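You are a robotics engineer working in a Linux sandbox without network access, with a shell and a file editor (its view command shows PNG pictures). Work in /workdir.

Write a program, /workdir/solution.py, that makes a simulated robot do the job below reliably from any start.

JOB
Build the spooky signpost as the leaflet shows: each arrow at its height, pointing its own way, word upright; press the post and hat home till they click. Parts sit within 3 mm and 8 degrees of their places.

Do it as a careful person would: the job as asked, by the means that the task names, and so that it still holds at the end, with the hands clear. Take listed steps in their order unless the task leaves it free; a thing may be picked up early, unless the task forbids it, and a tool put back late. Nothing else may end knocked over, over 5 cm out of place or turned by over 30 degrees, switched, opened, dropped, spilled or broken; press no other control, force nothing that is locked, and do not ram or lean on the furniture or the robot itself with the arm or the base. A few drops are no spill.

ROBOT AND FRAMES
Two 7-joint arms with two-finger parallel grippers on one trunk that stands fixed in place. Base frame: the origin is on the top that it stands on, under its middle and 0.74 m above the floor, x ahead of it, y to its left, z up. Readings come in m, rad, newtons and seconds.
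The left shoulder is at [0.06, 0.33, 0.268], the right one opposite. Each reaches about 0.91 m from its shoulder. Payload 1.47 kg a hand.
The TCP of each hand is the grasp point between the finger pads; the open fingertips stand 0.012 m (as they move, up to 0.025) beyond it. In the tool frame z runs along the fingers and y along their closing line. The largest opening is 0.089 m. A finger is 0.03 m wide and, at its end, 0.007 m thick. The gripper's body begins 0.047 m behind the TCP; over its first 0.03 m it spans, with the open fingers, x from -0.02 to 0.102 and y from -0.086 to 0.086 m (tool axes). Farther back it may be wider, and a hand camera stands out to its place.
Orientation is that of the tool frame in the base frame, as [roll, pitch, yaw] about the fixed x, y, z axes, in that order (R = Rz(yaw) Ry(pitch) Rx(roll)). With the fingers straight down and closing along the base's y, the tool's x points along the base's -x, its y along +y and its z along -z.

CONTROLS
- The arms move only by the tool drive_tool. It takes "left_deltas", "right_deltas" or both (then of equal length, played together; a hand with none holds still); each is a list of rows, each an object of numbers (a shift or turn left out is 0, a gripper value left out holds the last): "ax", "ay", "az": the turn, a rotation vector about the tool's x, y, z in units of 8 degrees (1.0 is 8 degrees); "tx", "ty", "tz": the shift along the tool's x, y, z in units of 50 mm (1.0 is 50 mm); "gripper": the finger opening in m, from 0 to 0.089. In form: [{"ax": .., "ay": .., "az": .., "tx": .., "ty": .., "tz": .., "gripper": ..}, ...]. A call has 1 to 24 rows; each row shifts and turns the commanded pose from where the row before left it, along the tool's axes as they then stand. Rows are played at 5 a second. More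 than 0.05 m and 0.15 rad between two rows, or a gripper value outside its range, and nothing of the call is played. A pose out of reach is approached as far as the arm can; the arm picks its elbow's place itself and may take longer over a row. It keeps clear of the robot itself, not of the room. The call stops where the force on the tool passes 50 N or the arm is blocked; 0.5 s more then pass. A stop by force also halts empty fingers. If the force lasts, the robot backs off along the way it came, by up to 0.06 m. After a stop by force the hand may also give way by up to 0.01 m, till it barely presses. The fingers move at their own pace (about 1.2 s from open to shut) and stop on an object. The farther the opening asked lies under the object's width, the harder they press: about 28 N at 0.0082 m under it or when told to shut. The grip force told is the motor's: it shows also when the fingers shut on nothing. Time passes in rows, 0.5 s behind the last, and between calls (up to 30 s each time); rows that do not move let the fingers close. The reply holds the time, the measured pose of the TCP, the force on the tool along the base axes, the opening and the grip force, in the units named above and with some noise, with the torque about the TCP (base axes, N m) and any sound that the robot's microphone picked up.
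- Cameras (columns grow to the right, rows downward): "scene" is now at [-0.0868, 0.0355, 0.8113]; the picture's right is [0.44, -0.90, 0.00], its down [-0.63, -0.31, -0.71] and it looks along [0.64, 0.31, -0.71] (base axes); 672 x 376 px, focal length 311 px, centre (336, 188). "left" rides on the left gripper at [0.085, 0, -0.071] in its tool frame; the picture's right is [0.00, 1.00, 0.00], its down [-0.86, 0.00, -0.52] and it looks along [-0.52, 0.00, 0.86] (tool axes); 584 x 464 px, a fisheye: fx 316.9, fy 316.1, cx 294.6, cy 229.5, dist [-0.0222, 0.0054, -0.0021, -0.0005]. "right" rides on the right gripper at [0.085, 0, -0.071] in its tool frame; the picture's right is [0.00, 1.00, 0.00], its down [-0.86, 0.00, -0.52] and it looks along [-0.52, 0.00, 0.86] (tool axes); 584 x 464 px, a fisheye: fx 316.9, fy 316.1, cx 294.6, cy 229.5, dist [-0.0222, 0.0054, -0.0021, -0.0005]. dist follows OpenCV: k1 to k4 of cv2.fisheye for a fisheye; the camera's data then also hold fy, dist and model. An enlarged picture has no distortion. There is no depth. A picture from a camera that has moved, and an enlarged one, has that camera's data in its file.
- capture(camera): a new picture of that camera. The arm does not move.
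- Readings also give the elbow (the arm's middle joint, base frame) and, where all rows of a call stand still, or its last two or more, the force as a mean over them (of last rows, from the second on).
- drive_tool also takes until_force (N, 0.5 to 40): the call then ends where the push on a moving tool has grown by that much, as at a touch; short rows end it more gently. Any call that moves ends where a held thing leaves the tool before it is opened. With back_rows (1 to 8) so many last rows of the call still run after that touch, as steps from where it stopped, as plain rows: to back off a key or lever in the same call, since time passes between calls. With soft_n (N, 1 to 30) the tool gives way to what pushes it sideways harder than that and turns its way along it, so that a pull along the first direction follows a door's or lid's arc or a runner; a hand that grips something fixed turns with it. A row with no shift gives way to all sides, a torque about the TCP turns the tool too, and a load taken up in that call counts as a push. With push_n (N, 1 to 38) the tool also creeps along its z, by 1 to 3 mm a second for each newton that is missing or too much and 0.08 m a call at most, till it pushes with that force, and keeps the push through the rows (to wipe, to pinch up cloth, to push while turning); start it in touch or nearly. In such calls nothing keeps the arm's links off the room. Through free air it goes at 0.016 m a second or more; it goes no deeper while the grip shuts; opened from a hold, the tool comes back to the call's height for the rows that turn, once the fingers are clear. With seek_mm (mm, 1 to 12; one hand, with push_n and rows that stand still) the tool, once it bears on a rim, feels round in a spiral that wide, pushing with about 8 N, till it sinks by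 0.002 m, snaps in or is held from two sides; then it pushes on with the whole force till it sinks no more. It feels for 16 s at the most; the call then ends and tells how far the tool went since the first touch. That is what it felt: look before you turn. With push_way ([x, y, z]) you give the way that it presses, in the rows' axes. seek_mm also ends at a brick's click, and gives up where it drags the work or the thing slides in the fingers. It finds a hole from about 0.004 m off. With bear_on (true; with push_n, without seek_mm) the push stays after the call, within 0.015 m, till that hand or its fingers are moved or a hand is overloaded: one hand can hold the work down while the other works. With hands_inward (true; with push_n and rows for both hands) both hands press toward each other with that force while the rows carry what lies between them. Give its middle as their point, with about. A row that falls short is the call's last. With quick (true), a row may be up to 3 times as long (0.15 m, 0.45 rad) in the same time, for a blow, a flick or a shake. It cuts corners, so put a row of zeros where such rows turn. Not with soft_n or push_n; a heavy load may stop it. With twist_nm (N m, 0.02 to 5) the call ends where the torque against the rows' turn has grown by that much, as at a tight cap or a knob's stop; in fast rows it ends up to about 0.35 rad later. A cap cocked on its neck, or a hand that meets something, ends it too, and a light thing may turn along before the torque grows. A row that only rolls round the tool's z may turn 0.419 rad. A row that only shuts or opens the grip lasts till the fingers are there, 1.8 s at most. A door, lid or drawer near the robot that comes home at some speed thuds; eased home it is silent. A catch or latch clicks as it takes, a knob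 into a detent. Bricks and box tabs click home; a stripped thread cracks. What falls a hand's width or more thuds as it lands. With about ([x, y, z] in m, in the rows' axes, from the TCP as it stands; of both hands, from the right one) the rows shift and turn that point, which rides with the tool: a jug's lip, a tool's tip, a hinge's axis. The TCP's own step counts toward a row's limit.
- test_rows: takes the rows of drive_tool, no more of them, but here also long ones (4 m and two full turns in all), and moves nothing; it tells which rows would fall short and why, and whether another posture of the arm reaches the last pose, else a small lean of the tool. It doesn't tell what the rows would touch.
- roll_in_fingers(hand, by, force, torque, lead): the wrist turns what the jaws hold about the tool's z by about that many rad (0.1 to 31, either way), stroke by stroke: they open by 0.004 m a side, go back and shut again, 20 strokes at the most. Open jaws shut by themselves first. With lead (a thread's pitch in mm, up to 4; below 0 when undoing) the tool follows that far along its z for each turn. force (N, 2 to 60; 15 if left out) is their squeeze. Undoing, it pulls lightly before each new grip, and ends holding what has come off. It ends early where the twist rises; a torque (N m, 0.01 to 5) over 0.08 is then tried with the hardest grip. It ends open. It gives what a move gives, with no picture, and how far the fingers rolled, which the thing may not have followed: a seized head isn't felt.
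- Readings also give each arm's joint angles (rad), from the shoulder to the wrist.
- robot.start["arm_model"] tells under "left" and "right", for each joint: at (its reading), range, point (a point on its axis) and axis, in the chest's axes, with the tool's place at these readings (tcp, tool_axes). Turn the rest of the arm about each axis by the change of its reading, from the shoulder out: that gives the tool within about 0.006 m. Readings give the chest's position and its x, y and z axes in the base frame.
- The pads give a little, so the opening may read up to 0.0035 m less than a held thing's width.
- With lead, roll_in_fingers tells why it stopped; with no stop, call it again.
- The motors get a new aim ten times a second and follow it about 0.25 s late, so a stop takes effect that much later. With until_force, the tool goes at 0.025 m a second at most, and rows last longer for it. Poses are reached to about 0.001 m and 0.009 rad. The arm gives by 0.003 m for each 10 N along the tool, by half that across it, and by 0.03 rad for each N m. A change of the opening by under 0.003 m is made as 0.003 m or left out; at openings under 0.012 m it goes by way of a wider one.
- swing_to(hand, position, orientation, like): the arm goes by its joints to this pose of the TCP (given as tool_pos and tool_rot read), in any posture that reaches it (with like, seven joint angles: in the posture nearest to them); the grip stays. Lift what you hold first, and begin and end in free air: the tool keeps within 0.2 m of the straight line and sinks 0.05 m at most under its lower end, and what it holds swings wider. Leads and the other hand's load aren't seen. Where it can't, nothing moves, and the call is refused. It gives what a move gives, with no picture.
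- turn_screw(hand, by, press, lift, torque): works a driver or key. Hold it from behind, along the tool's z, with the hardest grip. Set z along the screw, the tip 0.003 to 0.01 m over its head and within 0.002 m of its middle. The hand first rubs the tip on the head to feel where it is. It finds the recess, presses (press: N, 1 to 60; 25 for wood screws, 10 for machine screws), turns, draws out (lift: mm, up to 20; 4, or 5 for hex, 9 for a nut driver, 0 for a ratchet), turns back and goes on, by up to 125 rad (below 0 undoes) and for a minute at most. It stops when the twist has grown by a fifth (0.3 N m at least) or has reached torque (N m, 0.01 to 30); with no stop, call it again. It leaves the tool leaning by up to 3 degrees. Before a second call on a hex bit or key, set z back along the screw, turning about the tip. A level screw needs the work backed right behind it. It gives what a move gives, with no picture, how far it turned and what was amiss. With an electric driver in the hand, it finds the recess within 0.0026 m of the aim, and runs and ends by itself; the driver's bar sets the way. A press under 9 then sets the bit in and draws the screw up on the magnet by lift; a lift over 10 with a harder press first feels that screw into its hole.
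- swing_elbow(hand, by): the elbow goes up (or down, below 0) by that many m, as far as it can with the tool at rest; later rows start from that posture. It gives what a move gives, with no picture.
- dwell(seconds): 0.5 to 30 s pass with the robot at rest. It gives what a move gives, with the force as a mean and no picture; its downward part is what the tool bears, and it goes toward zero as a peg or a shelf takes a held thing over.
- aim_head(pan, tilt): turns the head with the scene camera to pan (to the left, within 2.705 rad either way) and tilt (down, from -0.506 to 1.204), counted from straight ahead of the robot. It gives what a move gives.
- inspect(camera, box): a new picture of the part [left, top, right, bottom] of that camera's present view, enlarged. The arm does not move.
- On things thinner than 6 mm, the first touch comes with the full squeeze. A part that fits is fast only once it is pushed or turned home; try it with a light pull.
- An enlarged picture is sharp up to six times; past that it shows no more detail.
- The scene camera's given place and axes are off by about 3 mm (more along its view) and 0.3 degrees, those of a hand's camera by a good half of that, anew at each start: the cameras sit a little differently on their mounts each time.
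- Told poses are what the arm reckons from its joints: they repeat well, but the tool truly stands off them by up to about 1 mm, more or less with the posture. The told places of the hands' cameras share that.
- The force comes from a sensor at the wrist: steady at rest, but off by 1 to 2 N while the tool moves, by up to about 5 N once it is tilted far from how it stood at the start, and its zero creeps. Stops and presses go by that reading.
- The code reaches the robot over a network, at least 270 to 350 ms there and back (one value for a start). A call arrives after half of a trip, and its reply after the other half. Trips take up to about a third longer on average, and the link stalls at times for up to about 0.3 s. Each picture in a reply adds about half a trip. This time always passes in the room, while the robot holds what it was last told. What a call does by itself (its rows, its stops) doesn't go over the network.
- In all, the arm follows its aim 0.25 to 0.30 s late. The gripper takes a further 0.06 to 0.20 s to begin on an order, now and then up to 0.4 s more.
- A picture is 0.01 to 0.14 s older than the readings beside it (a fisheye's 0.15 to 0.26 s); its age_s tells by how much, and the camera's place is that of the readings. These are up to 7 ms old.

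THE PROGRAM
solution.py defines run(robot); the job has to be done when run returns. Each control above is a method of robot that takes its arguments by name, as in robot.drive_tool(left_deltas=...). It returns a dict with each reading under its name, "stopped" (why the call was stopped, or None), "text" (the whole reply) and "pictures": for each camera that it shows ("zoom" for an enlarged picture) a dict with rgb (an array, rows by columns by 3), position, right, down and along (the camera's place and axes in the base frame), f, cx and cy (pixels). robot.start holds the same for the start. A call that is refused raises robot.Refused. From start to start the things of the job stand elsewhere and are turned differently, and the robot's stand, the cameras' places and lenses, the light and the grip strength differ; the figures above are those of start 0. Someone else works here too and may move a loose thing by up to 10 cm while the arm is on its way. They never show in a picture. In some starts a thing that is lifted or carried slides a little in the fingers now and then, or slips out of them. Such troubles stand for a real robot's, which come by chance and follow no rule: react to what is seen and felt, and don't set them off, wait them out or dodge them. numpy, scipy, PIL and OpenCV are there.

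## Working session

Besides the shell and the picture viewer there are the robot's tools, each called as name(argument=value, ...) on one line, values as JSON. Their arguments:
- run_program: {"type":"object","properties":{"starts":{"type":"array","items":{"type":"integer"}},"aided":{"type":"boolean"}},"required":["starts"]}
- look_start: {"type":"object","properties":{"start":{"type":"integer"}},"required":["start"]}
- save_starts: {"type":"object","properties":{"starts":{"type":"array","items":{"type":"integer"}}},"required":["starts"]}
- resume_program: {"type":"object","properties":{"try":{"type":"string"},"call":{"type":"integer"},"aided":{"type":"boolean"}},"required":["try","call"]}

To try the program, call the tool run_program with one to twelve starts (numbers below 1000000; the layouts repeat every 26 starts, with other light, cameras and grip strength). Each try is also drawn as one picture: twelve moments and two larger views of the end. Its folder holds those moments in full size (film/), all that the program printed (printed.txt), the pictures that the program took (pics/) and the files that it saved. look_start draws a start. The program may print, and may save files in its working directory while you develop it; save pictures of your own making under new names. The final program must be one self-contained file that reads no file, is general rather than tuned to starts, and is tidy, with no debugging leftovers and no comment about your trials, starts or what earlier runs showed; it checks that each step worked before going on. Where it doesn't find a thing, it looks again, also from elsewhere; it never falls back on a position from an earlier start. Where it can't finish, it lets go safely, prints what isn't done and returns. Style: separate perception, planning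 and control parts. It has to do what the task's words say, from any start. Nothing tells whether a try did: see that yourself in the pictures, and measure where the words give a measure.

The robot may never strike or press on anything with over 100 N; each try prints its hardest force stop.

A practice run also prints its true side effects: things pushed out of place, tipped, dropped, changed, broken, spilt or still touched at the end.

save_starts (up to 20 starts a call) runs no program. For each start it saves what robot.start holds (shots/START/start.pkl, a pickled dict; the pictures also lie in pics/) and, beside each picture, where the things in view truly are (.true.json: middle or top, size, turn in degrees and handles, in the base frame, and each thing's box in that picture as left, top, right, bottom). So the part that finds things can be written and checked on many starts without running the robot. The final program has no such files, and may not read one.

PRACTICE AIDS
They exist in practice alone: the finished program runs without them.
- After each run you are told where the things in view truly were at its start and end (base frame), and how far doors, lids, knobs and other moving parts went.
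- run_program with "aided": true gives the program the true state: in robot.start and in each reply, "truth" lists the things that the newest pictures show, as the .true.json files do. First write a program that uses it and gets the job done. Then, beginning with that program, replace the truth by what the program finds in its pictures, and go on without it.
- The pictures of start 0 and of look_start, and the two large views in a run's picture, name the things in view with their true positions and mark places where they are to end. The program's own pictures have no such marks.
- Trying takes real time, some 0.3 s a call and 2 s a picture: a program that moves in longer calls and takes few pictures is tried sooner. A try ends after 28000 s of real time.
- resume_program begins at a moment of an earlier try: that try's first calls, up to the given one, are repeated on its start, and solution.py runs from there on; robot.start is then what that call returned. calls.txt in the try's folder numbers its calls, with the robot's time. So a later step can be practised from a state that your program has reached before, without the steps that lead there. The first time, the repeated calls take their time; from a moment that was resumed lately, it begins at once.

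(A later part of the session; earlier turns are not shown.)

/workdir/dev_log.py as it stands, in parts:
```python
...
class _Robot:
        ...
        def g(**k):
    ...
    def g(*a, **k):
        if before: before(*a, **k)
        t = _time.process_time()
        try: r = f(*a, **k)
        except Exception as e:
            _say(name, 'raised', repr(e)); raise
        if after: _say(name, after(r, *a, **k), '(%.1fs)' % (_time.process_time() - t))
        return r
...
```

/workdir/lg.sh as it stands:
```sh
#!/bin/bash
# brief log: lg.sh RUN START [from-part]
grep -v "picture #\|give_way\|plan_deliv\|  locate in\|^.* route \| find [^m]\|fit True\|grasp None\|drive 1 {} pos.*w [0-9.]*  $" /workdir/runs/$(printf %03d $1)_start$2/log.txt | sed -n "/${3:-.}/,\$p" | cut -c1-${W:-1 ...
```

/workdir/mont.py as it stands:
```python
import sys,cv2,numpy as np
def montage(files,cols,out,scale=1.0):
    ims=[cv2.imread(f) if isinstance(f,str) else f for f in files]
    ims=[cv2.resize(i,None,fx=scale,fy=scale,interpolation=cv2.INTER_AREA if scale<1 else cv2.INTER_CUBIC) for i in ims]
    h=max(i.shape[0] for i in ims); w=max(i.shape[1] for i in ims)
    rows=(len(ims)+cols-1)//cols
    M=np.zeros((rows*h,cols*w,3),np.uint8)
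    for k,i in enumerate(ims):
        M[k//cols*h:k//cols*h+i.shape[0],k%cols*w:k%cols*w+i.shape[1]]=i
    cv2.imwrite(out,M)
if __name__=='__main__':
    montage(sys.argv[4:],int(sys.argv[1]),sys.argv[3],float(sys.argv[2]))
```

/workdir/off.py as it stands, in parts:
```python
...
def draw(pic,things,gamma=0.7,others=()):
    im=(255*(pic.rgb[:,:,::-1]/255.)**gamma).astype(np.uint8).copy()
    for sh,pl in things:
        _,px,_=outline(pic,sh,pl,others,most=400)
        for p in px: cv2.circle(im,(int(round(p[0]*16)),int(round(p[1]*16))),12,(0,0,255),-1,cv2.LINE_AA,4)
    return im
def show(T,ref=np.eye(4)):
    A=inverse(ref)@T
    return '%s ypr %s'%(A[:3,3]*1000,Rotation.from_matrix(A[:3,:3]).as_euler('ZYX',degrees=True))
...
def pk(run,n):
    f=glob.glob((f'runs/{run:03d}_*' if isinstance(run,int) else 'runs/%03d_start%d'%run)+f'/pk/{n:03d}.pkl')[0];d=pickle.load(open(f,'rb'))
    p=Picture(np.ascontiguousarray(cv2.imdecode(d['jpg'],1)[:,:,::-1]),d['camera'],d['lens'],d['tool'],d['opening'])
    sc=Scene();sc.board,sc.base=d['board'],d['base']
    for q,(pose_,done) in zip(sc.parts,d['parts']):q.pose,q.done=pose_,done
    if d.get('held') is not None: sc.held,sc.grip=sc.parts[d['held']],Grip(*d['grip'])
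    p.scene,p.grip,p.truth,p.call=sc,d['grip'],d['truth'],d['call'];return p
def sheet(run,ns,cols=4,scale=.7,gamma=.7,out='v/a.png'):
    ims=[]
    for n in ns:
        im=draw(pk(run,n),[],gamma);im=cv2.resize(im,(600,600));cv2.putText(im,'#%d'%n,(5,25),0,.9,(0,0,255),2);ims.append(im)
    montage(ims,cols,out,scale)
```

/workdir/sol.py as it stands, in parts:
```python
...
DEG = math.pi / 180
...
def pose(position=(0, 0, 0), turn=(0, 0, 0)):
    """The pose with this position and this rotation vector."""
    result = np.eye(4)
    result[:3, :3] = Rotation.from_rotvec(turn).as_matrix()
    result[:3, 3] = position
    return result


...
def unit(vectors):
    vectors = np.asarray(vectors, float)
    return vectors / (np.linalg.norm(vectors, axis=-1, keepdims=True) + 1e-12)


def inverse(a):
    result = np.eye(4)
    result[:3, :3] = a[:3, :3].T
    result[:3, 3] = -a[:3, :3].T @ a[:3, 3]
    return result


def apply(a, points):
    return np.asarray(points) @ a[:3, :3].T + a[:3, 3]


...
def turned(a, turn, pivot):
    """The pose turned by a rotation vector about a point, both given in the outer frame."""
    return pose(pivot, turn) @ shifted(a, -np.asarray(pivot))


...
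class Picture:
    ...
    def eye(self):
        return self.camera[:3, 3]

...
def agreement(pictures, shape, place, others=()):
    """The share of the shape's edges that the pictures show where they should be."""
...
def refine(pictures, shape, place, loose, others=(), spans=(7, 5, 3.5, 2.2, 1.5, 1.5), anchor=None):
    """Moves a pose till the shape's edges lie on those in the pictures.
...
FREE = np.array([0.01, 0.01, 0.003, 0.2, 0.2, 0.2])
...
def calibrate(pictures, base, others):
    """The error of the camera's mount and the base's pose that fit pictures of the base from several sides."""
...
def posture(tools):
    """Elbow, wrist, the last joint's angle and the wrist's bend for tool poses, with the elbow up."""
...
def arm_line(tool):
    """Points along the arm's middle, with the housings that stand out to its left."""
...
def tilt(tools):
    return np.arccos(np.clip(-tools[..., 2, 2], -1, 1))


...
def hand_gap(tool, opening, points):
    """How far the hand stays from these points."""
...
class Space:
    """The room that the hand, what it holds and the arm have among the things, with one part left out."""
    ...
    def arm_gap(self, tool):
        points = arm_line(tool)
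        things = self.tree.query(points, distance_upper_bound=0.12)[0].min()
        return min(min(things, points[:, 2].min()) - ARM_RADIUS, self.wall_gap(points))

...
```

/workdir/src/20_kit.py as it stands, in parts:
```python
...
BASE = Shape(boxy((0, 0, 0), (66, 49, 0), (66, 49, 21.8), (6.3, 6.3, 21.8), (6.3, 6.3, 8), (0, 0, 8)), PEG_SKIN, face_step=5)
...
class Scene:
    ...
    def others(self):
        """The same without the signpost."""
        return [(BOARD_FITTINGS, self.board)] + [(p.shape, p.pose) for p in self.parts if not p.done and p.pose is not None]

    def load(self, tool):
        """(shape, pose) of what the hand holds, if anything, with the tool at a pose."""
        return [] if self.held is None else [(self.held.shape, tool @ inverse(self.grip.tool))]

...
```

```bash
cd /workdir && grep -v "picture #\|route" runs/021_start60/log.txt | cut -c1-160; python - <<'E'
from off import *
sheet((21,60),[1,2,4,5,9,10,11,12],cols=4,scale=.6)
E
```

```text
  10.2 c4 find_board 0.59 [516.5 415.4  -0. ] ypr[49.2  0.   0. ]  (3.5s)
  21.0 c13 find moss 0.88[526.1 413.5  20.4] (0.3s)
  21.0 c13   locate in note_loose_parts 0.64 [390.9 372.1   6. ] ypr[50.6  0.3  0.6] ERR[ 4.9  1.9 -0. ] tilt 0.7/0.0
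  21.0 c13 find white 0.63[577.2 242.4  18.3] (1.6s)
  21.0 c13 find green 0.94[376.6 270.7  16. ] (0.3s)
  21.0 c13 find tan 0.91[656.5 343.   11. ] 0.90[474.4 487.2  11. ] 0.74[629.8 406.7  11. ] (0.2s)
  21.0 c13 find purple 0.81[713.  433.5  16. ] (0.3s)
  21.0 c13 find orange 0.96[439.2 202.2  16. ] (0.3s)
  21.0 c13 find yellow 0.83[627.4 522.3  16. ] (0.3s)
  21.0 c13 find black 0.78[574.6 146.6  32.9] (0.6s)
  47.2 c24 calibrate mount [ 0.8  0.7 -0.9] ypr[ 0.   0.1 -0.1] base 0.19 ERR[ 1.3  0.3 -0.6] tilt 0.0/0.0 (0.4s)
  55.6 c33 find moss 0.75[526.3 413.8  20.3] (0.3s)
  55.6 c33   locate in note_loose_parts 0.54 [385.3 371.1   6. ] ypr[49.   0.1  0. ] ERR[-1.6  1.2 -0. ] tilt 0.1/0.0
  55.6 c33 find white 0.73[577.4 242.6  18.3] (0.2s)
  55.6 c33 find green  (0.0s)
  55.6 c33 find tan 0.92[474.8 487.7  11. ] 0.83[656.4 343.4  11. ] 0.72[630. 407.  11.] (0.2s)
  55.6 c33 find purple 0.91[713.1 433.9  16. ] (0.3s)
  55.6 c33 find orange  (7.8s)
  55.6 c33 find yellow 0.84[627.2 522.6  16. ] (0.3s)
  55.6 c33 find black  (9.0s)
  96.4 c44 calibrate mount [ 2.3 -0.8 -1.3] ypr[-0.   0.1 -0.2] base 0.22 ERR[ 1.7  1.7 -0.6] tilt 0.0/0.0 (0.4s)
 104.4 c53 find moss 0.84[525.5 413.   20.3] (0.3s)
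 104.4 c53   locate in note_loose_parts 0.61 [389.  374.4   6. ] ypr[49.3 -1.2 -1.4] ERR[-0.9  4.4  0. ] tilt 1.8/0.0
 104.4 c53 find white 0.73[576.4 241.9  18.3] (0.2s)
 104.4 c53 find green 0.83[375.7 269.8  16. ] (0.3s)
 104.4 c53 find tan 0.90[473.5 486.8  11. ] 0.86[629.4 406.2  11. ] 0.84[655.8 342.5  11. ] (0.2s)
 104.4 c53 find purple 0.51[705.9 421.6  23.3] (2.8s)
 104.4 c53 find orange 0.85[438.5 201.4  16. ] (0.3s)
 104.4 c53 find yellow  (2.8s)
 104.4 c53 find black 0.89[572.6 144.7  31.4] (0.6s)
 134.5 c64 calibrate mount [ 1.5  0.3 -0.6] ypr[-0.   0.  -0.2] base 0.06 ERR[ 1.1  0.4 -0.6] tilt 0.2/0.0 (0.4s)
 144.1 c74 find moss 0.64[527.1 411.9  20.4] (0.3s)
 144.1 c74   locate in note_loose_parts 0.00 [381.3 373.5   6. ] ypr[49.2  0.   0. ] ERR[-5.7  3.5 -0. ] tilt 0.0/0.0
 144.1 c74 find brown  (6.8s)
 144.1 c74 find white 0.72[577.3 241.9  18.3] (0.2s)
 144.1 c74 find green 0.69[376.7 270.   16. ] (0.2s)
 144.1 c74 find tan 0.90[656.2 344.   10.3] 0.79[629.7 406.   11. ] (6.0s)
 144.1 c74 find purple 0.81[712.3 433.3  16. ] (0.3s)
 144.1 c74 find orange 0.89[439.2 201.5  16. ] (0.3s)
 144.1 c74 find yellow 0.87[627.2 521.5  16. ] (0.3s)
 144.1 c74 find black 0.79[575.7 145.9  32.9] (0.6s)
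 181.4 c85 calibrate mount [ 1.5  0.2 -0.6] ypr[-0.   0.  -0.2] base 0.22 ERR[ 1.   0.3 -0.6] tilt 0.2/0.0 (0.4s)
 192.4 c89    drive_tool q [0.26, -0.79, 0.03, 1.93, 0.06, 1.94, -0.48] wall v 0.530  off [ 0.7 -0.1 -0.3]
 192.4 c96 find moss 0.43[500.4 410.9  25.3] (0.7s)
 192.4 c96   locate in note_loose_parts 0.44 [379.7 380.5   6. ] ypr[64.9 -0.1 -0. ] ERR[-7.4 10.4  0. ] tilt 0.1/0.0
 192.4 c96 find white 0.41[ 51.7 299.6  13.2] (8.1s)
 192.4 c96 find green 0.90[375.6 270.2  16. ] (0.2s)
 192.4 c96 find tan 0.53[398.6 368.7  19.5] (3.0s)
 192.4 c96 find purple  (0.0s)
 192.4 c96 find orange 0.85[438.7 201.8  16. ] (0.3s)
 192.4 c96 find yellow  (0.0s)
 192.4 c96 find black  (1.7s)
 232.1 c108 calibrate mount [ 1.1  0.7 -1.4] ypr[ 0.   0.1 -0. ] base 0.03 ERR[-21.5  -0.2  -0.6] tilt 0.0/0.0 (0.4s)
 241.6 c118 find moss 0.84[525.5 414.   20.3] (0.3s)
 241.6 c118   locate in note_loose_parts 0.64 [386.4 370.6   6. ] ypr[48.5  0.2  0. ] ERR[-0.4  0.9  0. ] tilt 0.2/0.0
 241.6 c118 find white 0.72[577.  242.7  18.3] (0.2s)
 241.6 c118 find green 0.68[376.3 271.1  16. ] (0.3s)
 241.6 c118 find tan 0.94[629.6 406.6  11. ] 0.87[655.9 343.3  11. ] 0.84[474.2 487.7  11. ] (0.2s)
 241.6 c118 find purple 0.92[712.7 433.8  16. ] (0.3s)
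 241.6 c118 find orange 0.59[438.9 202.6  16. ] (0.3s)
 241.6 c118 find yellow 0.78[627.2 522.6  16. ] (0.4s)
 241.6 c118 find black  (7.9s)
 272.4 c128 calibrate mount [ 1.2  0.5 -0.9] ypr[-0.   0.  -0.1] base 0.22 ERR[ 1.3  0.4 -0.6] tilt 0.2/0.0 (0.4s)
 276.7 c130 end; cpu 83, wall v 0.530
```

View /workdir/v/a.png

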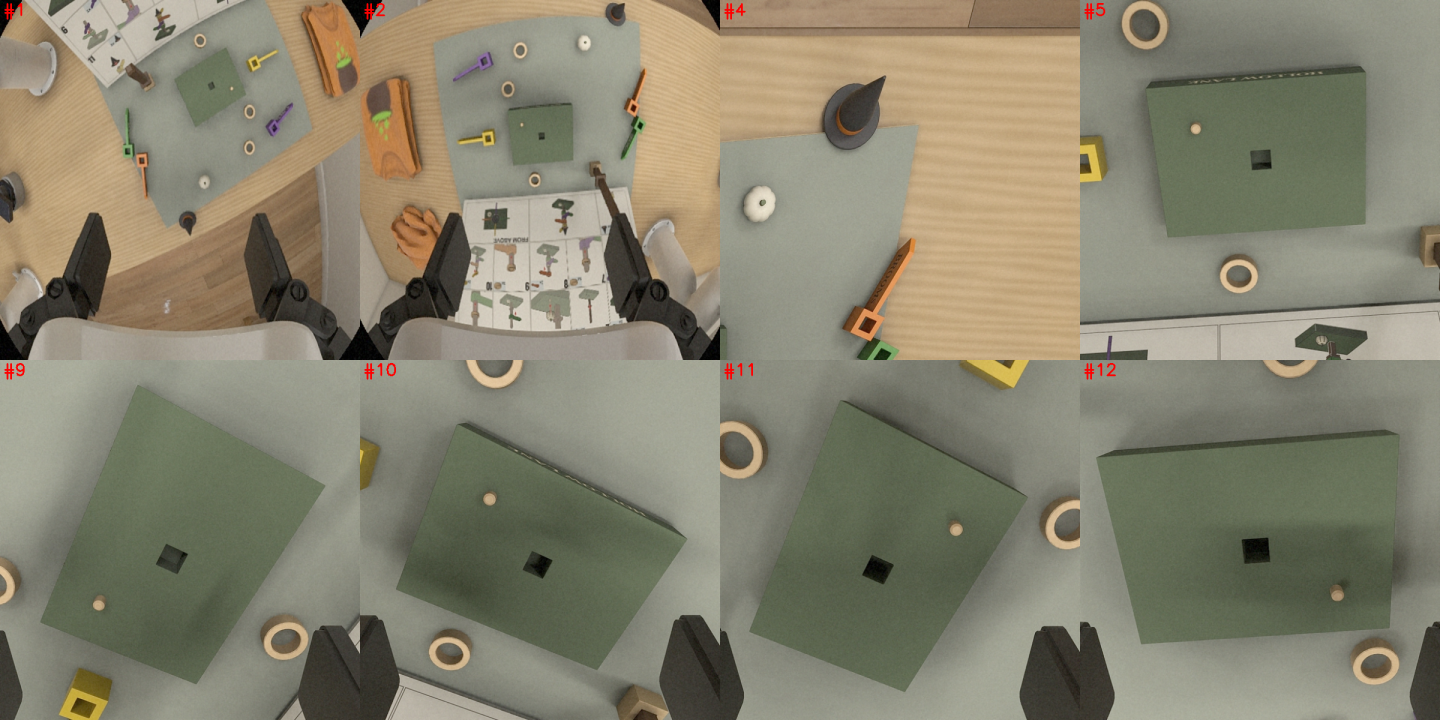

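```bash
cd /workdir && python - <<'E'
from off import *
ps=[pk((21,60),n) for n in (9,10,11,12)]
sc=ps[0].scene
err,fit=calibrate(ps,sc.base,sc.others())
print(show(err),show(fit.pose),[round(agreement([p],BASE,fit.pose,sc.others()),2) for p in ps], ps[0].rgb.shape, ps[0].lens)
for p in ps:
    f=refine([p],BASE,fit.pose,FREE,sc.others()); print(round(f.score,2),show(f.pose,fit.pose))
montage([draw(p,[(BASE,fit.pose)]) for p in ps],2,'v/a.png',1.0)
E
```

```text
[ 0.78  0.72 -0.88] ypr [ 0.04  0.12 -0.08] [523.32 411.27   5.98] ypr [49.11 -0.   -0.04] [0.97, 0.19, 0.45, 0.22] (584, 584, 3) {'f': 607.4, 'cx': 274.2, 'cy': 337.7}
0.98 [-0.   -0.02  0.02] ypr [ 0.03  0.05 -0.12]
0.61 [2.65 0.93 1.56] ypr [-0.75 -1.11  1.3 ]
0.48 [0.2  1.34 0.61] ypr [-0.05 -0.52  0.07]
0.45 [-1.46  0.02 -0.09] ypr [-0.13  0.92  0.19]
```

View /workdir/v/a.png

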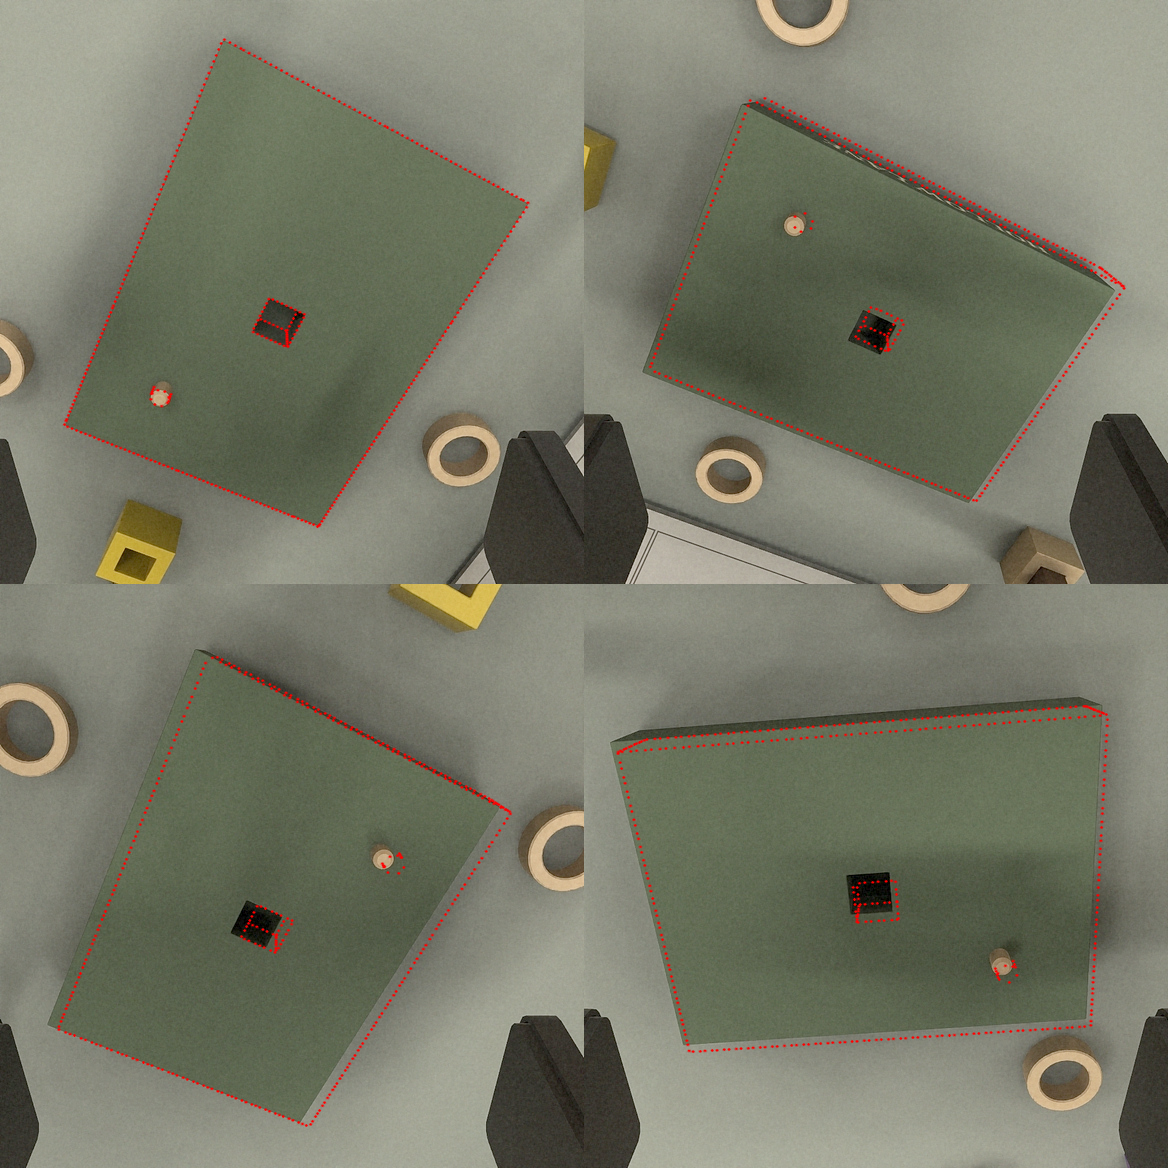

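```bash
cd /workdir && for s in 61 63; do echo "### $s"; W=165 ./lg.sh 21 $s "INJECT" | grep -v "choose_pick raised\|grasp raised Trouble('there is no way" | awk '!/locate_loose/{print;n=0;next} n++<2' | head -48; done
```

```text
### 61
  95.0 c50 INJECT drop post at [-88.5  54.7  69.1] ypr[90.7  0.4  0.4]
  98.0 c52 fit raised Slipped('it slipped out of the fingers (injected)')
 109.8 c60 look_at_seat None (1.1s)
 109.8 c60 check False (1.1s)
 271.0 c113 locate_loose 0.73 [466.8 387.4  22.1] ypr[ 38.7  -5.3 -34.7] ERR[ 10.9 -15.3  24. ] tilt 35.0/46.0 (4.0s)
 271.0 c113 choose_pick w12 open 28 tilt 16 cost 0.0 inpart [ -2.3   0.  166.2] ypr[180.  20. 180.] (0.8s)
 278.4 c115 look_again raised Trouble('it is no longer where it was')
 278.4 c115 grasp raised Trouble('it is no longer where it was')
 300.9 c127 locate_loose 0.43 [479.6 376.4   6.5] ypr[42.6 -1.2  2.8] ERR[ 62.3 -66.1  24.3] tilt 3.1/46.0 (3.5s)
 324.0 c137 locate_loose 0.41 [477.4 381.2   6.7] ypr[59.5 15.9  3.7] ERR[ 75.6 -38.8  21.1] tilt 16.3/46.0 (3.6s)
 509.5 c201 grasp raised Trouble('it is not seen well enough')
 674.2 c255 locate_loose 0.69 [467.1 387.9  21.3] ypr[ 39.   -5.  -35.5] ERR[ 10.7 -14.   22.5] tilt 35.8/46.0 (3.7s)
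 674.2 c255 choose_pick w12 open 28 tilt 16 cost 0.0 inpart [ -2.3   0.  166.2] ypr[180.  20. 180.] (0.8s)
 681.8 c257 look_again [462.3 394.4  20.4] ypr[ 38.4  -5.6 -34.2] ERR[ 6.6 -8.9 22.7] tilt 34.6/46.0 (0.3s)
 681.8 c257 choose_pick w12 open 28 tilt 15 cost 0.0 inpart [ -2.3   0.  166.2] ypr[180.  20. 180.] (0.5s)
 700.7 c268 grasp raised Trouble('the fingers did not get hold of it')
 705.2 c271 locate_loose 0.89 [464.8 392.3  10.4] ypr[ 43.1  -0.6 -46.5] ERR[1.2 1.  0.7] tilt 46.5/46.0 (0.7s)
 705.2 c271 choose_pick w12 open 28 tilt 6 cost 1.4 inpart [-12.7   0.  130.8] ypr[180.  40. 180.] (20.7s)
 729.5 c273 look_again [464.8 392.2  10.2] ypr[ 42.7  -1.3 -46.1] ERR[1.4 0.4 1. ] tilt 46.1/46.0 (0.4s)
 729.5 c273 choose_pick w12 open 28 tilt 6 cost 1.4 inpart [-12.7   0.  130.8] ypr[180.  40. 180.] (20.7s)
 770.2 c286 locate_held 0.93 change [0.8 0.9 0.4] ypr[-0.1 -0.2  0.5] ERR[1.5 0.9 0.5] tilt 45.7/46.0 (0.3s)
 779.7 c291 locate_held 0.87 change [ 0.1 -0.2 -0.1] ypr[-0.  -0.1 -0.1] ERR[0.  1.  0.6] tilt 0.1/1.0 (0.3s)
 779.7 c292 look_at_mouth True post ERR[ 1.   1.3 -0.6] tilt 0.0/0.0 (0.1s)
 779.7 c292 INJECT offset [-1.  -0.6  0. ]
 796.9 c303   drive 4 {'until_force': 2.0} pos [555.9 400.3 156.9] F [0.4 0.3 0.1] w 12.0 STOP the force on the tool changed by as much as was as 
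 814.3 c315   drive 1 {'until_force': 2.0} pos [555.9 400.3 146.3] F [-0.1 -0.2  0.5] w 12.0 STOP the force on the tool changed by as much as was as 
 820.5 c321 locate_held 0.84 change [ 0.  -0.  -0.1] ypr[-0.  0. -0.] ERR[0.3 1.1 0.5] tilt 0.3/1.0 (0.3s)
 837.5 c334   drive 1 {} pos [556.7 401.  144.3] F [-3.2  0.1 19.5] w 12.0  HEARD snap
 841.7 c337 lower True at [0.3 0.9 0.1] slide 0 (0.5s)
 847.9 c342 look_at_seat [ 0.1 -0.1  0.3] ypr[ 0.1 -0.   0. ]ERR[1.5 0.8 0.3] tilt 0.0/0.0 (0.4s)
 847.9 c342 check True (0.4s)
 847.9 c342 ===== pumpkin
 853.2 c345 locate_loose 0.99 [628.8 250.3   6.1] ypr[38.   0.1 -0.2] ERR[ 0.8  1.3 -0.6] tilt 0.2/0.0 (0.3s)
 853.2 c345 choose_pick w27 open 43 tilt 0 cost 0.6 inpart [10.  0. 28.] ypr[180.   0. 180.] (0.8s)
 856.7 c347 look_again [628.9 250.3   6.1] ypr[37.7  0.1  0.1] ERR[ 1.   1.3 -0.5] tilt 0.2/0.0 (0.4s)
 856.7 c347 choose_pick w27 open 43 tilt 0 cost 0.6 inpart [10.  0. 28.] ypr[180.   0. 180.] (0.6s)
 875.6 c358 locate_held 0.93 change [-0.1  0.1  0.1] ypr[ 0.  -0.1 -0.4] ERR[0.5 1.7 0.4] tilt 0.4/1.0 (0.4s)
 882.8 c360 INJECT drop pumpkin at [ -16.8 -108.2  316.8] ypr[-4.2  0.3  0. ]
 884.1 c361   drive 1 {} pos [637.  329.4 344.9] F [ 0.   0.1 -0.3] w 35.6  HEARD thud, thud
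 885.5 c362 fit raised Slipped('it slipped out of the fingers (injected)')
 896.3 c370 look_at_seat None (1.2s)
 896.3 c370 check False (1.2s)
 913.5 c381 locate_loose 0.89 [456.6 170.9  19. ] ypr[ -82.1   55.8 -173.4] ERR[1.6 1.2 0.1] tilt 123.9/122.0 (0.9s)
 934.7 c384 locate_loose 0.89 [456.5 170.8  19. ] ypr[ -82.2   55.8 -173.6] ERR[1.4 1.1 0.1] tilt 123.9/122.0 (0.3s)
1122.6 c411 complete raised Hopeless('too many attempts have failed')
1144.4 c413 end; cpu 659, wall v 0.494
### 63
  97.0 c49 INJECT drop post at [-41.   32.9  60.9] ypr[52.1 -0.2 -0.2]
  99.9 c51 fit raised Slipped('it slipped out of the fingers (injected)')
 110.1 c58 look_at_seat None (1.1s)
 110.1 c58 check False (1.1s)
 128.4 c69 locate_loose 0.91 [413.6 435.1  19.5] ypr[  53.1   87.5 -171. ] ERR[ 0.7  0.2 -0.4] tilt 92.5/92.0 (0.1s)
 139.8 c72 locate_loose 0.93 [413.8 435.5  19.5] ypr[  52.8   87.5 -171.3] ERR[ 0.9  0.7 -0.4] tilt 92.5/92.0 (0.1s)
 240.0 c99 complete raised Hopeless('too many attempts have failed')
 251.6 c101 end; cpu 114, wall v 0.499
```

```bash
cd /workdir && python - <<'E'
from off import *
import glob
ims=[]
for s in (61,62,63,64,65):
    n=len(glob.glob(f'runs/021_start{s}/pk/*.pkl'))
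    for k in ((n,) if s not in(62,65) else (n-3,n)):
        p=pk((21,s),k); im=cv2.resize(draw(p,[]),(600,600)); cv2.putText(im,f'{s} #{k}',(5,25),0,.9,(0,0,255),2); ims.append(im)
montage(ims,4,'v/a.png',.65)
E
```

```text
(no output)
```

View /workdir/v/a.png

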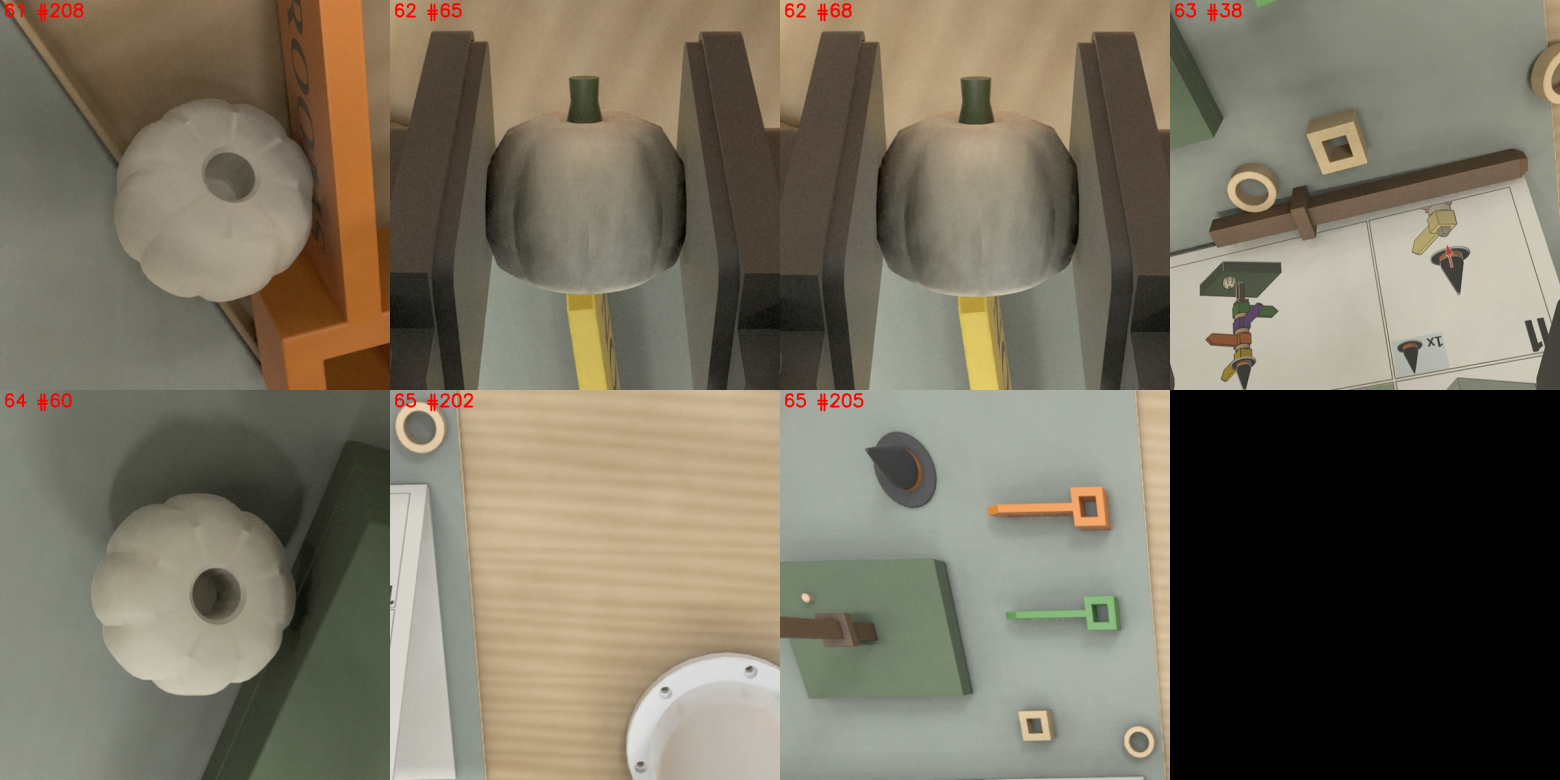

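```bash
cd /workdir && grep -B14 -A3 "blocked" runs/021_start64/log.txt | grep -v "picture #" | cut -c1-190 | head -24; echo; W=175 ./lg.sh 21 65 "INJECT drop pump" | head -44;  W=175 ./lg.sh 21 62 "INJECT drop pump" | head -14; grep -h "INJECT drop" runs/021_*/log.txt
```

```text
 180.7 c99 give_way at [-0.5 -0.  12.4] F [0.4 0.2 0. ] (0.0s)
 183.9 c101 give_way at [-0.3  0.2  8.8] F [ 0.   0.1 -0.3] (0.0s)
 187.1 c103 give_way at [-0.4  0.2  5.1] F [ 0.1 -0.2 -0.2] (0.0s)
 190.1 c105 give_way at [-0.3  0.5  1.6] F [ 0.1 -0.3  0. ] (0.0s)
 192.8 c107 give_way at [-0.2  0.4  0.3] F [ 0.  -0.2  0.5] (0.0s)
 193.8 c109 locate_held 0.85 change [0.6 0.2 0.1] ypr[-0.1 -0.4  0.1] ERR[ 1.  -0.2 -0.3] tilt 0.6/0.0 (0.3s)
 198.3 c112 give_way at [ 0.1  0.1 -0. ] F [-1.4 -0.5  4.5] (0.0s)
 202.0 c115 give_way at [ 0.5 -0.2 -0.5] F [-2.6  0.2 10.7] (0.0s)
 203.1 c116   drive 1 {} pos [498.7 371.8 102. ] F [-2.9  0.3 11.4] w 12.0  HEARD snap
 205.6 c118 give_way at [ 0.  -0.3 -1.8] F [-2.3 -0.6 12. ] (0.0s)
 206.9 c119 lower True at [-0.4 -0.5 -1.5] slide 0 (0.4s)
 208.4 c120 fit True (2.4s)
 210.5 c121 route n 28 load 0 top 258 rises at 127 from end (0.2s)
 218.2 c123   drive 13 {} pos [413.2 410.2 237. ] F [-0.5  0.8 -0.6] w 88.5 STOP the arm was blocked (forearm on something outside) 
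 218.2 c123    drive_tool q [0.04, -0.79, -0.28, 2.86, -0.49, 0.52, 2.43] wall v 0.530 stopped in row 11 (left hand): the arm was blocked (forearm on something outside); the commanded pose i
 218.2 c123 look_at_seat raised Trouble('the hand was stopped (stopped in row 11 (left hand): the arm was blocked (forearm on something outside); the commanded pose is now the measured one)'
 218.2 c123 check raised Trouble('the hand was stopped (stopped in row 11 (left hand): the arm was blocked (forearm on something outside); the commanded pose is now the measured one)')
 219.4 c124    drive_tool q [0.04, -0.79, -0.28, 2.86, -0.49, 0.52, 2.43] wall v 0.531  off [-0.4 -0.4 -0.3]
 219.4 c124 route n 7 load 0 top 258 rises at -1 from end (0.0s)

 455.5 c246 INJECT drop pumpkin at [ 42.4 -81.2 277.5] ypr[-153.8    0.3   -0. ]
 456.9 c247   drive 1 {} pos [625.4 370.9 305.3] F [-0.6 -0.6  0.3] w 35.5  HEARD thud
 458.4 c248   drive 1 {} pos [625.4 370.9 305.3] F [-0.6 -0.6  0.2] w 18.9  HEARD thud
 458.4 c248 fit raised Slipped('it slipped out of the fingers (injected)')
 474.6 c258 look_at_seat None (1.2s)
 474.6 c258 check False (1.2s)
 498.6 c268 locate_loose 0.51 [589.9 160.4  15.3] ypr[-153.7   36.9   58.8] ERR[-158.2 -411.9  748.5] tilt 65.5/121.0 (3.4s)
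 498.6 c268 choose_pick w27 open 43 tilt 26 cost 1.1 inpart [-9.7  0.  29.9] ypr[180.  40. 180.] (0.4s)
 505.5 c270 look_again raised Trouble('it is no longer where it was')
 505.5 c270 grasp raised Trouble('it is no longer where it was')
 532.6 c282 locate_loose 0.51 [572.4 142.   15.3] ypr[-153.4   36.9   59.2] ERR[-175.7 -430.2  748.3] tilt 65.8/121.0 (3.7s)
 532.6 c282 choose_pick w27 open 43 tilt 56 cost 0.9 inpart [-13.5   0.   28. ] ypr[180.  10. 180.] (3.4s)
 544.7 c283   drive 13 {} pos [534.1 185.6  92.4] F [-1.3 -1.   0.8] w 88.8 STOP the arm was blocked (forearm on something outside) 
 544.7 c283 grasp raised Trouble('the hand was stopped (stopped in row 13 (left hand): the arm was blocked (forearm on something outside); the commanded pose is now the measur
 555.3 c289 locate_loose 0.57 [582.1 161.4  12.3] ypr[17.3 69.2 60.6] ERR[-149.3 -427.2  742.4] tilt 80.0/121.0 (3.5s)
 555.3 c289 choose_pick w27 open 43 tilt 34 cost 1.1 inpart [22.6  0.  14.9] ypr[180. -50. 180.] (5.3s)
 571.7 c293 look_again raised Trouble('it is no longer where it was')
 571.7 c293 grasp raised Trouble('it is no longer where it was')
 600.2 c306 locate_loose 0.50 [574.2 143.8  15.9] ypr[175.7  59.8  35.5] ERR[-173.9 -428.5  749. ] tilt 65.8/121.0 (3.3s)
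 627.7 c316 locate_loose 0.48 [590.2 159.3  15.5] ypr[-171.    52.1   46.1] ERR[-157.8 -413.   748.8] tilt 64.8/121.0 (3.3s)
 656.6 c327 locate_loose 0.51 [584.1 163.7  20.3] ypr[   6.3   79.6 -130.2] ERR[-164.7 -407.8  746.8] tilt 96.7/121.0 (4.0s)
 656.6 c327 choose_pick w27 open 50 tilt 46 cost 1.1 inpart [-17.1   0.   23.3] ypr[180.  50. 180.] (4.4s)
 672.7 c331 look_again raised Trouble('it is no longer where it was')
 672.7 c331 grasp raised Trouble('it is no longer where it was')
 703.2 c344 locate_loose 0.50 [596.9 167.4  15.6] ypr[175.7  60.   35.4] ERR[-151.3 -404.8  748.7] tilt 65.9/121.0 (3.6s)
 730.5 c354 locate_loose 0.49 [597.9 167.2  15.3] ypr[-166.5   48.9   49.6] ERR[-150.2 -405.1  748.5] tilt 64.8/121.0 (3.1s)
 758.2 c365 locate_loose 0.49 [579.  158.6  20.4] ypr[-106.2   72.7  120. ] ERR[-169.6 -412.8  746.6] tilt 98.5/121.0 (3.3s)
 787.7 c376 locate_loose 0.53 [576.9 153.7  19.1] ypr[-119.9   74.5  104.5] ERR[-172.  -417.8  746.2] tilt 93.8/121.0 (3.5s)
 787.7 c376 choose_pick w27 open 43 tilt 46 cost 1.1 inpart [-22.6   0.   14.9] ypr[180.  50. 180.] (3.7s)
 802.8 c380 look_again raised Trouble('it is no longer where it was')
 802.8 c380 grasp raised Trouble('it is no longer where it was')
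 831.8 c393 locate_loose 0.51 [591.1 161.8  15.4] ypr[175.8  59.3  35.4] ERR[-157.  -410.4  748.5] tilt 65.4/121.0 (3.5s)
 831.8 c393 choose_pick w27 open 43 tilt 56 cost 1.7 inpart [-15.7   0.   28.9] ypr[180.  10. 180.] (0.8s)
 843.4 c397 look_again raised Trouble('it is no longer where it was')
 843.4 c397 grasp raised Trouble('it is no longer where it was')
 875.2 c411 locate_loose 0.50 [578.7 148.5  15.4] ypr[174.5  60.2  34.4] ERR[-169.4 -423.7  748.5] tilt 65.8/121.0 (3.5s)
 903.7 c421 locate_loose 0.51 [590.9 160.2  15.6] ypr[135.7  64.5  -0.4] ERR[-157.1 -412.   748.9] tilt 64.5/121.0 (3.4s)
 903.7 c421 choose_pick w27 open 43 tilt 24 cost 0.9 inpart [-9.  0. 29.] ypr[180.  40. 180.] (0.6s)
 910.9 c423 look_again raised Trouble('it is no longer where it was')
 910.9 c423 grasp raised Trouble('it is no longer where it was')
 938.9 c435 locate_loose 0.50 [590.7 160.8  15.6] ypr[139.9  65.9   3.3] ERR[-157.5 -411.4  748.6] tilt 66.0/121.0 (3.7s)
1029.3 c477 grasp raised Trouble('there is no room to look')
1055.5 c478 grasp raised Trouble('there is no room to look')
1057.8 c480 grasp raised Trouble('there is no room to look')
 236.0 c136 INJECT drop pumpkin at [ 76.2 -10.9 276.6] ypr[11.3  0.2 -0. ]
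 237.3 c137   drive 1 {} pos [631.9 464.2 304.8] F [-0.2 -0.1 -0.2] w 34.4  HEARD thud, thud
 238.8 c138 fit raised Slipped('it slipped out of the fingers (injected)')
 250.5 c146 look_at_seat None (1.3s)
 250.5 c146 check False (1.3s)
 267.8 c157 locate_loose 0.88 [746.2 601.   12.9] ypr[-108.4   78.  -173.8] ERR[ 0.2  2.  -2.6] tilt 101.9/101.0 (0.3s)
 267.8 c157 choose_pick w27 open 43 tilt 18 cost 0.5 inpart [19.   0.   9.6] ypr[  0. -60.   0.] (2.8s)
 280.1 c161 look_again [745.4 599.8  15.1] ypr[-122.7   77.5  173.4] ERR[-0.3  0.6 -0.6] tilt 102.5/101.0 (0.3s)
 280.1 c161 choose_pick w27 open 43 tilt 18 cost 0.4 inpart [17.   0.   6.1] ypr[  0. -60.   0.] (2.7s)
 292.9 c166   drive 11 {'until_force': 5.0} pos [749.5 606.4  40.6] F [0.  0.2 0.9] w 42.3 STOP the force on the tool changed by as much as was as 
 295.8 c168 grasp raised Trouble('something is in the way of the fingers')
 303.5 c172 locate_loose 0.91 [746.4 600.   14.9] ypr[-121.8   78.3  172.9] ERR[ 0.4  1.  -0.6] tilt 101.6/101.0 (0.3s)
 303.5 c172 choose_pick w27 open 43 tilt 18 cost 0.4 inpart [17.   0.   6.1] ypr[  0. -60.   0.] (3.0s)
 312.8 c175 look_again [746.4 599.6  14.7] ypr[-123.7   79.5  170.1] ERR[ 0.3  0.8 -0.5] tilt 100.3/101.0 (0.3s)
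  95.0 c50 INJECT drop post at [-88.5  54.7  69.1] ypr[90.7  0.4  0.4]
 882.8 c360 INJECT drop pumpkin at [ -16.8 -108.2  316.8] ypr[-4.2  0.3  0. ]
  91.7 c48 INJECT drop post at [-86.8  59.3  69.8] ypr[87.6 -0.   0.4]
 236.0 c136 INJECT drop pumpkin at [ 76.2 -10.9 276.6] ypr[11.3  0.2 -0. ]
  97.0 c49 INJECT drop post at [-41.   32.9  60.9] ypr[52.1 -0.2 -0.2]
  91.4 c48 INJECT drop post at [-38.3  32.4  59.9] ypr[89.3  0.3 -0.2]
 266.5 c149 INJECT drop pumpkin at [ 75.3  78.5 120.3] ypr[87.4  0.  -0.1]
  93.2 c50 INJECT drop post at [-52.7  39.7  62.5] ypr[89.5  0.1 -0.6]
 455.5 c246 INJECT drop pumpkin at [ 42.4 -81.2 277.5] ypr[-153.8    0.3   -0. ]
```

```bash
cd /workdir && grep -n "^28[0-4]\|^ *28[0-4]" runs/021_start65/calls.txt | cut -c1-200 | head; grep "c283" runs/021_start65/log.txt | cut -c1-150; python - <<'E'
import pickle,numpy as np
np.set_printoptions(precision=4,suppress=True,linewidth=160)
s=pickle.load(open('shots/0/start.pkl','rb'));m=s['arm_model']['left'];print(m)
E
ls runs/021_start65 | head -20; sed -n 283,285p runs/021_start65/calls.txt | cut -c1-400
```

```text
280:280 514.9 s inspect
281:281 532.6 s drive_tool
282:282 533.0 s inspect
283:283 544.7 s drive_tool
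284:284 545.8 s drive_tool
 544.7 c283   drive 13 {} pos [534.1 185.6  92.4] F [-1.3 -1.   0.8] w 88.8 STOP the arm was blocked (forearm on something outside) 
 544.7 c283 grasp raised Trouble('the hand was stopped (stopped in row 13 (left hand): the arm was blocked (forearm on something outside); the command
{'at': [-1.02538, -0.49044, 0.55501, 2.07537, 0.25133, 1.49435, 2.59478], 'range': [[-3.05433, 3.05433], [-2.02458, 2.05949], [-3.05433, 3.05433], [-0.05236, 3.15905], [-3.05433, 3.05433], [-1.65806, 3.10669], [-3.05433, 3.05433]], 'point': [[0.06, 0.33, 0.0], [0.06, 0.33, 0.0], [-0.0116, 0.212, 0.2585], [0.0325, 0.2313, 0.2795], [0.3395, 0.3946, 0.3284], [0.3395, 0.3946, 0.3284], [0.4045, 0.434, 0.2314]], 'axis': [[0.0, 0.0, -1.0], [-0.8549, 0.5188, 0.0], [0.2444, 0.4027, -0.8821], [-0.4855, 0.8383, 0.2482], [-0.853, -0.5164, 0.0759], [-0.5179, 0.8554, 0.0002], [-0.0003, -0.0004, 1.0]], 'slides': [False, False, False, False, False, False, False], 'tcp': [0.4045, 0.4341, 0.0816], 'tool_axes': [[-1.0, 0.0024, -0.0003], [0.0024, 1.0, 0.0004], [0.0003, 0.0004, -1.0]]}
calls.txt
film
film.png
log.txt
pics
pk
printed.txt
solution.py
283 544.7 s drive_tool
284 545.8 s drive_tool
285 547.5 s swing_to
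```

```bash
cd /workdir && cat > fk.py <<'E'
from off import *
_m=pickle.load(open('shots/0/start.pkl','rb'))['arm_model']['left']
def fk(q):
    T=pose((0,0,0.268));pts=[];axes=[]
    for p,a,q0,qq in zip(_m['point'],_m['axis'],_m['at'],q):
        pts.append(apply(T,p));axes.append(T[:3,:3]@a);T=T@turned(np.eye(4),unit(a)*(qq-q0),p)
    tool=np.eye(4);tool[:3,:3]=np.array(_m['tool_axes']).T;tool[:3,3]=_m['tcp']
    return np.array(pts),np.array(axes),T@tool
E
python - <<'E'
from fk import *
q=[0.04,-0.79,-0.28,2.86,-0.49,0.52,2.43]
pts,axes,tool=fk(q)
n=[k for k in range(20,60) if pk((21,64),k).call<=124][-1];sc=pk((21,64),n).scene
print(show(tool),tilt(tool)/DEG);B=inverse(sc.board)
print('real joints (board)\n',apply(B,pts)*1000,'\naxes\n',axes@B[:3,:3].T)
e,w,r,b=posture(tool);print('model',apply(B,e)*1000,apply(B,w)*1000,r,b)
sp=Space(sc);print('gap',sp.arm_gap(tool),hand_gap(tool,.089,sp.points),apply(B,tool[:3,3]))
L=arm_line(tool);print(np.c_[apply(B,L)*1000,sp.tree.query(L)[0]*1000][::2])
E
```

```text
[415.48 409.01 239.21] ypr [127.44  12.88 149.65] 32.72999249783572
real joints (board)
 [[-375.31  268.52  268.  ]
 [-375.31  268.52  268.  ]
 [-520.87  417.32  474.26]
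 [-485.65  402.04  510.1 ]
 [-219.16  196.66  409.58]
 [-219.16  196.66  409.58]
 [-134.9   118.43  365.22]] 
axes
 [[ 0.    0.   -1.  ]
 [ 0.71  0.7   0.  ]
 [ 0.5  -0.51 -0.7 ]
 [ 0.55  0.81 -0.2 ]
 [-0.66  0.57  0.49]
 [ 0.72  0.65  0.23]
 [-0.48  0.24  0.84]]
model [-516.94  357.16  514.39] [-233.69  179.88  406.28] 2.132517654272993 0.6900928429244473
gap 0.06655358680524552 0.025 [-0.06  0.08  0.24]
[[-159.1   130.69  407.46  189.04]
 [-174.23  138.32  433.81  204.16]
 [-181.79  142.13  446.99  212.66]
 [-216.39  167.3   419.85  176.27]
 [-233.69  179.88  406.28  159.76]
 [-209.89  215.95  409.51  145.81]
 [-197.99  233.98  411.13  142.8 ]
 [-278.44  233.37  429.52  174.94]
 [-318.67  233.07  438.72  201.86]
 [-375.32  268.52  460.34  251.38]
 [-403.64  286.25  471.15  279.34]
 [-371.81  337.11  471.15  267.42]
 [-355.89  362.54  471.15  266.38]
 [-431.43  409.81  499.98  350.11]
 [-469.19  433.45  514.39  393.65]
 [-501.02  382.59  514.39  397.34]
 [-516.94  357.16  514.39  402.54]
 [-422.52  298.06  350.13  229.24]]
```

```bash
cd /workdir && ls runs/021_start64/film runs/021_start65/film | head -30; python - <<'E'
import cv2,glob
from mont import montage
f=sorted(glob.glob('runs/021_start64/film/*'));g=sorted(glob.glob('runs/021_start65/film/*'))
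print(cv2.imread(f[0]).shape)
montage([cv2.imread(x) for x in (f[5],f[6],g[5],g[6])],2,'v/a.png',1.0)
E
```

```text
runs/021_start64/film:
00_0s.png
01_33s.png
02_50s.png
03_75s.png
04_93s.png
05_122s.png
06_148s.png
07_187s.png
08_219s.png
09_271s.png
10_324s.png
11_402s.png

runs/021_start65/film:
00_0s.png
01_33s.png
02_70s.png
03_94s.png
04_195s.png
05_241s.png
06_331s.png
07_411s.png
08_573s.png
09_737s.png
10_996s.png
11_1061s.png
(400, 640, 3)
```

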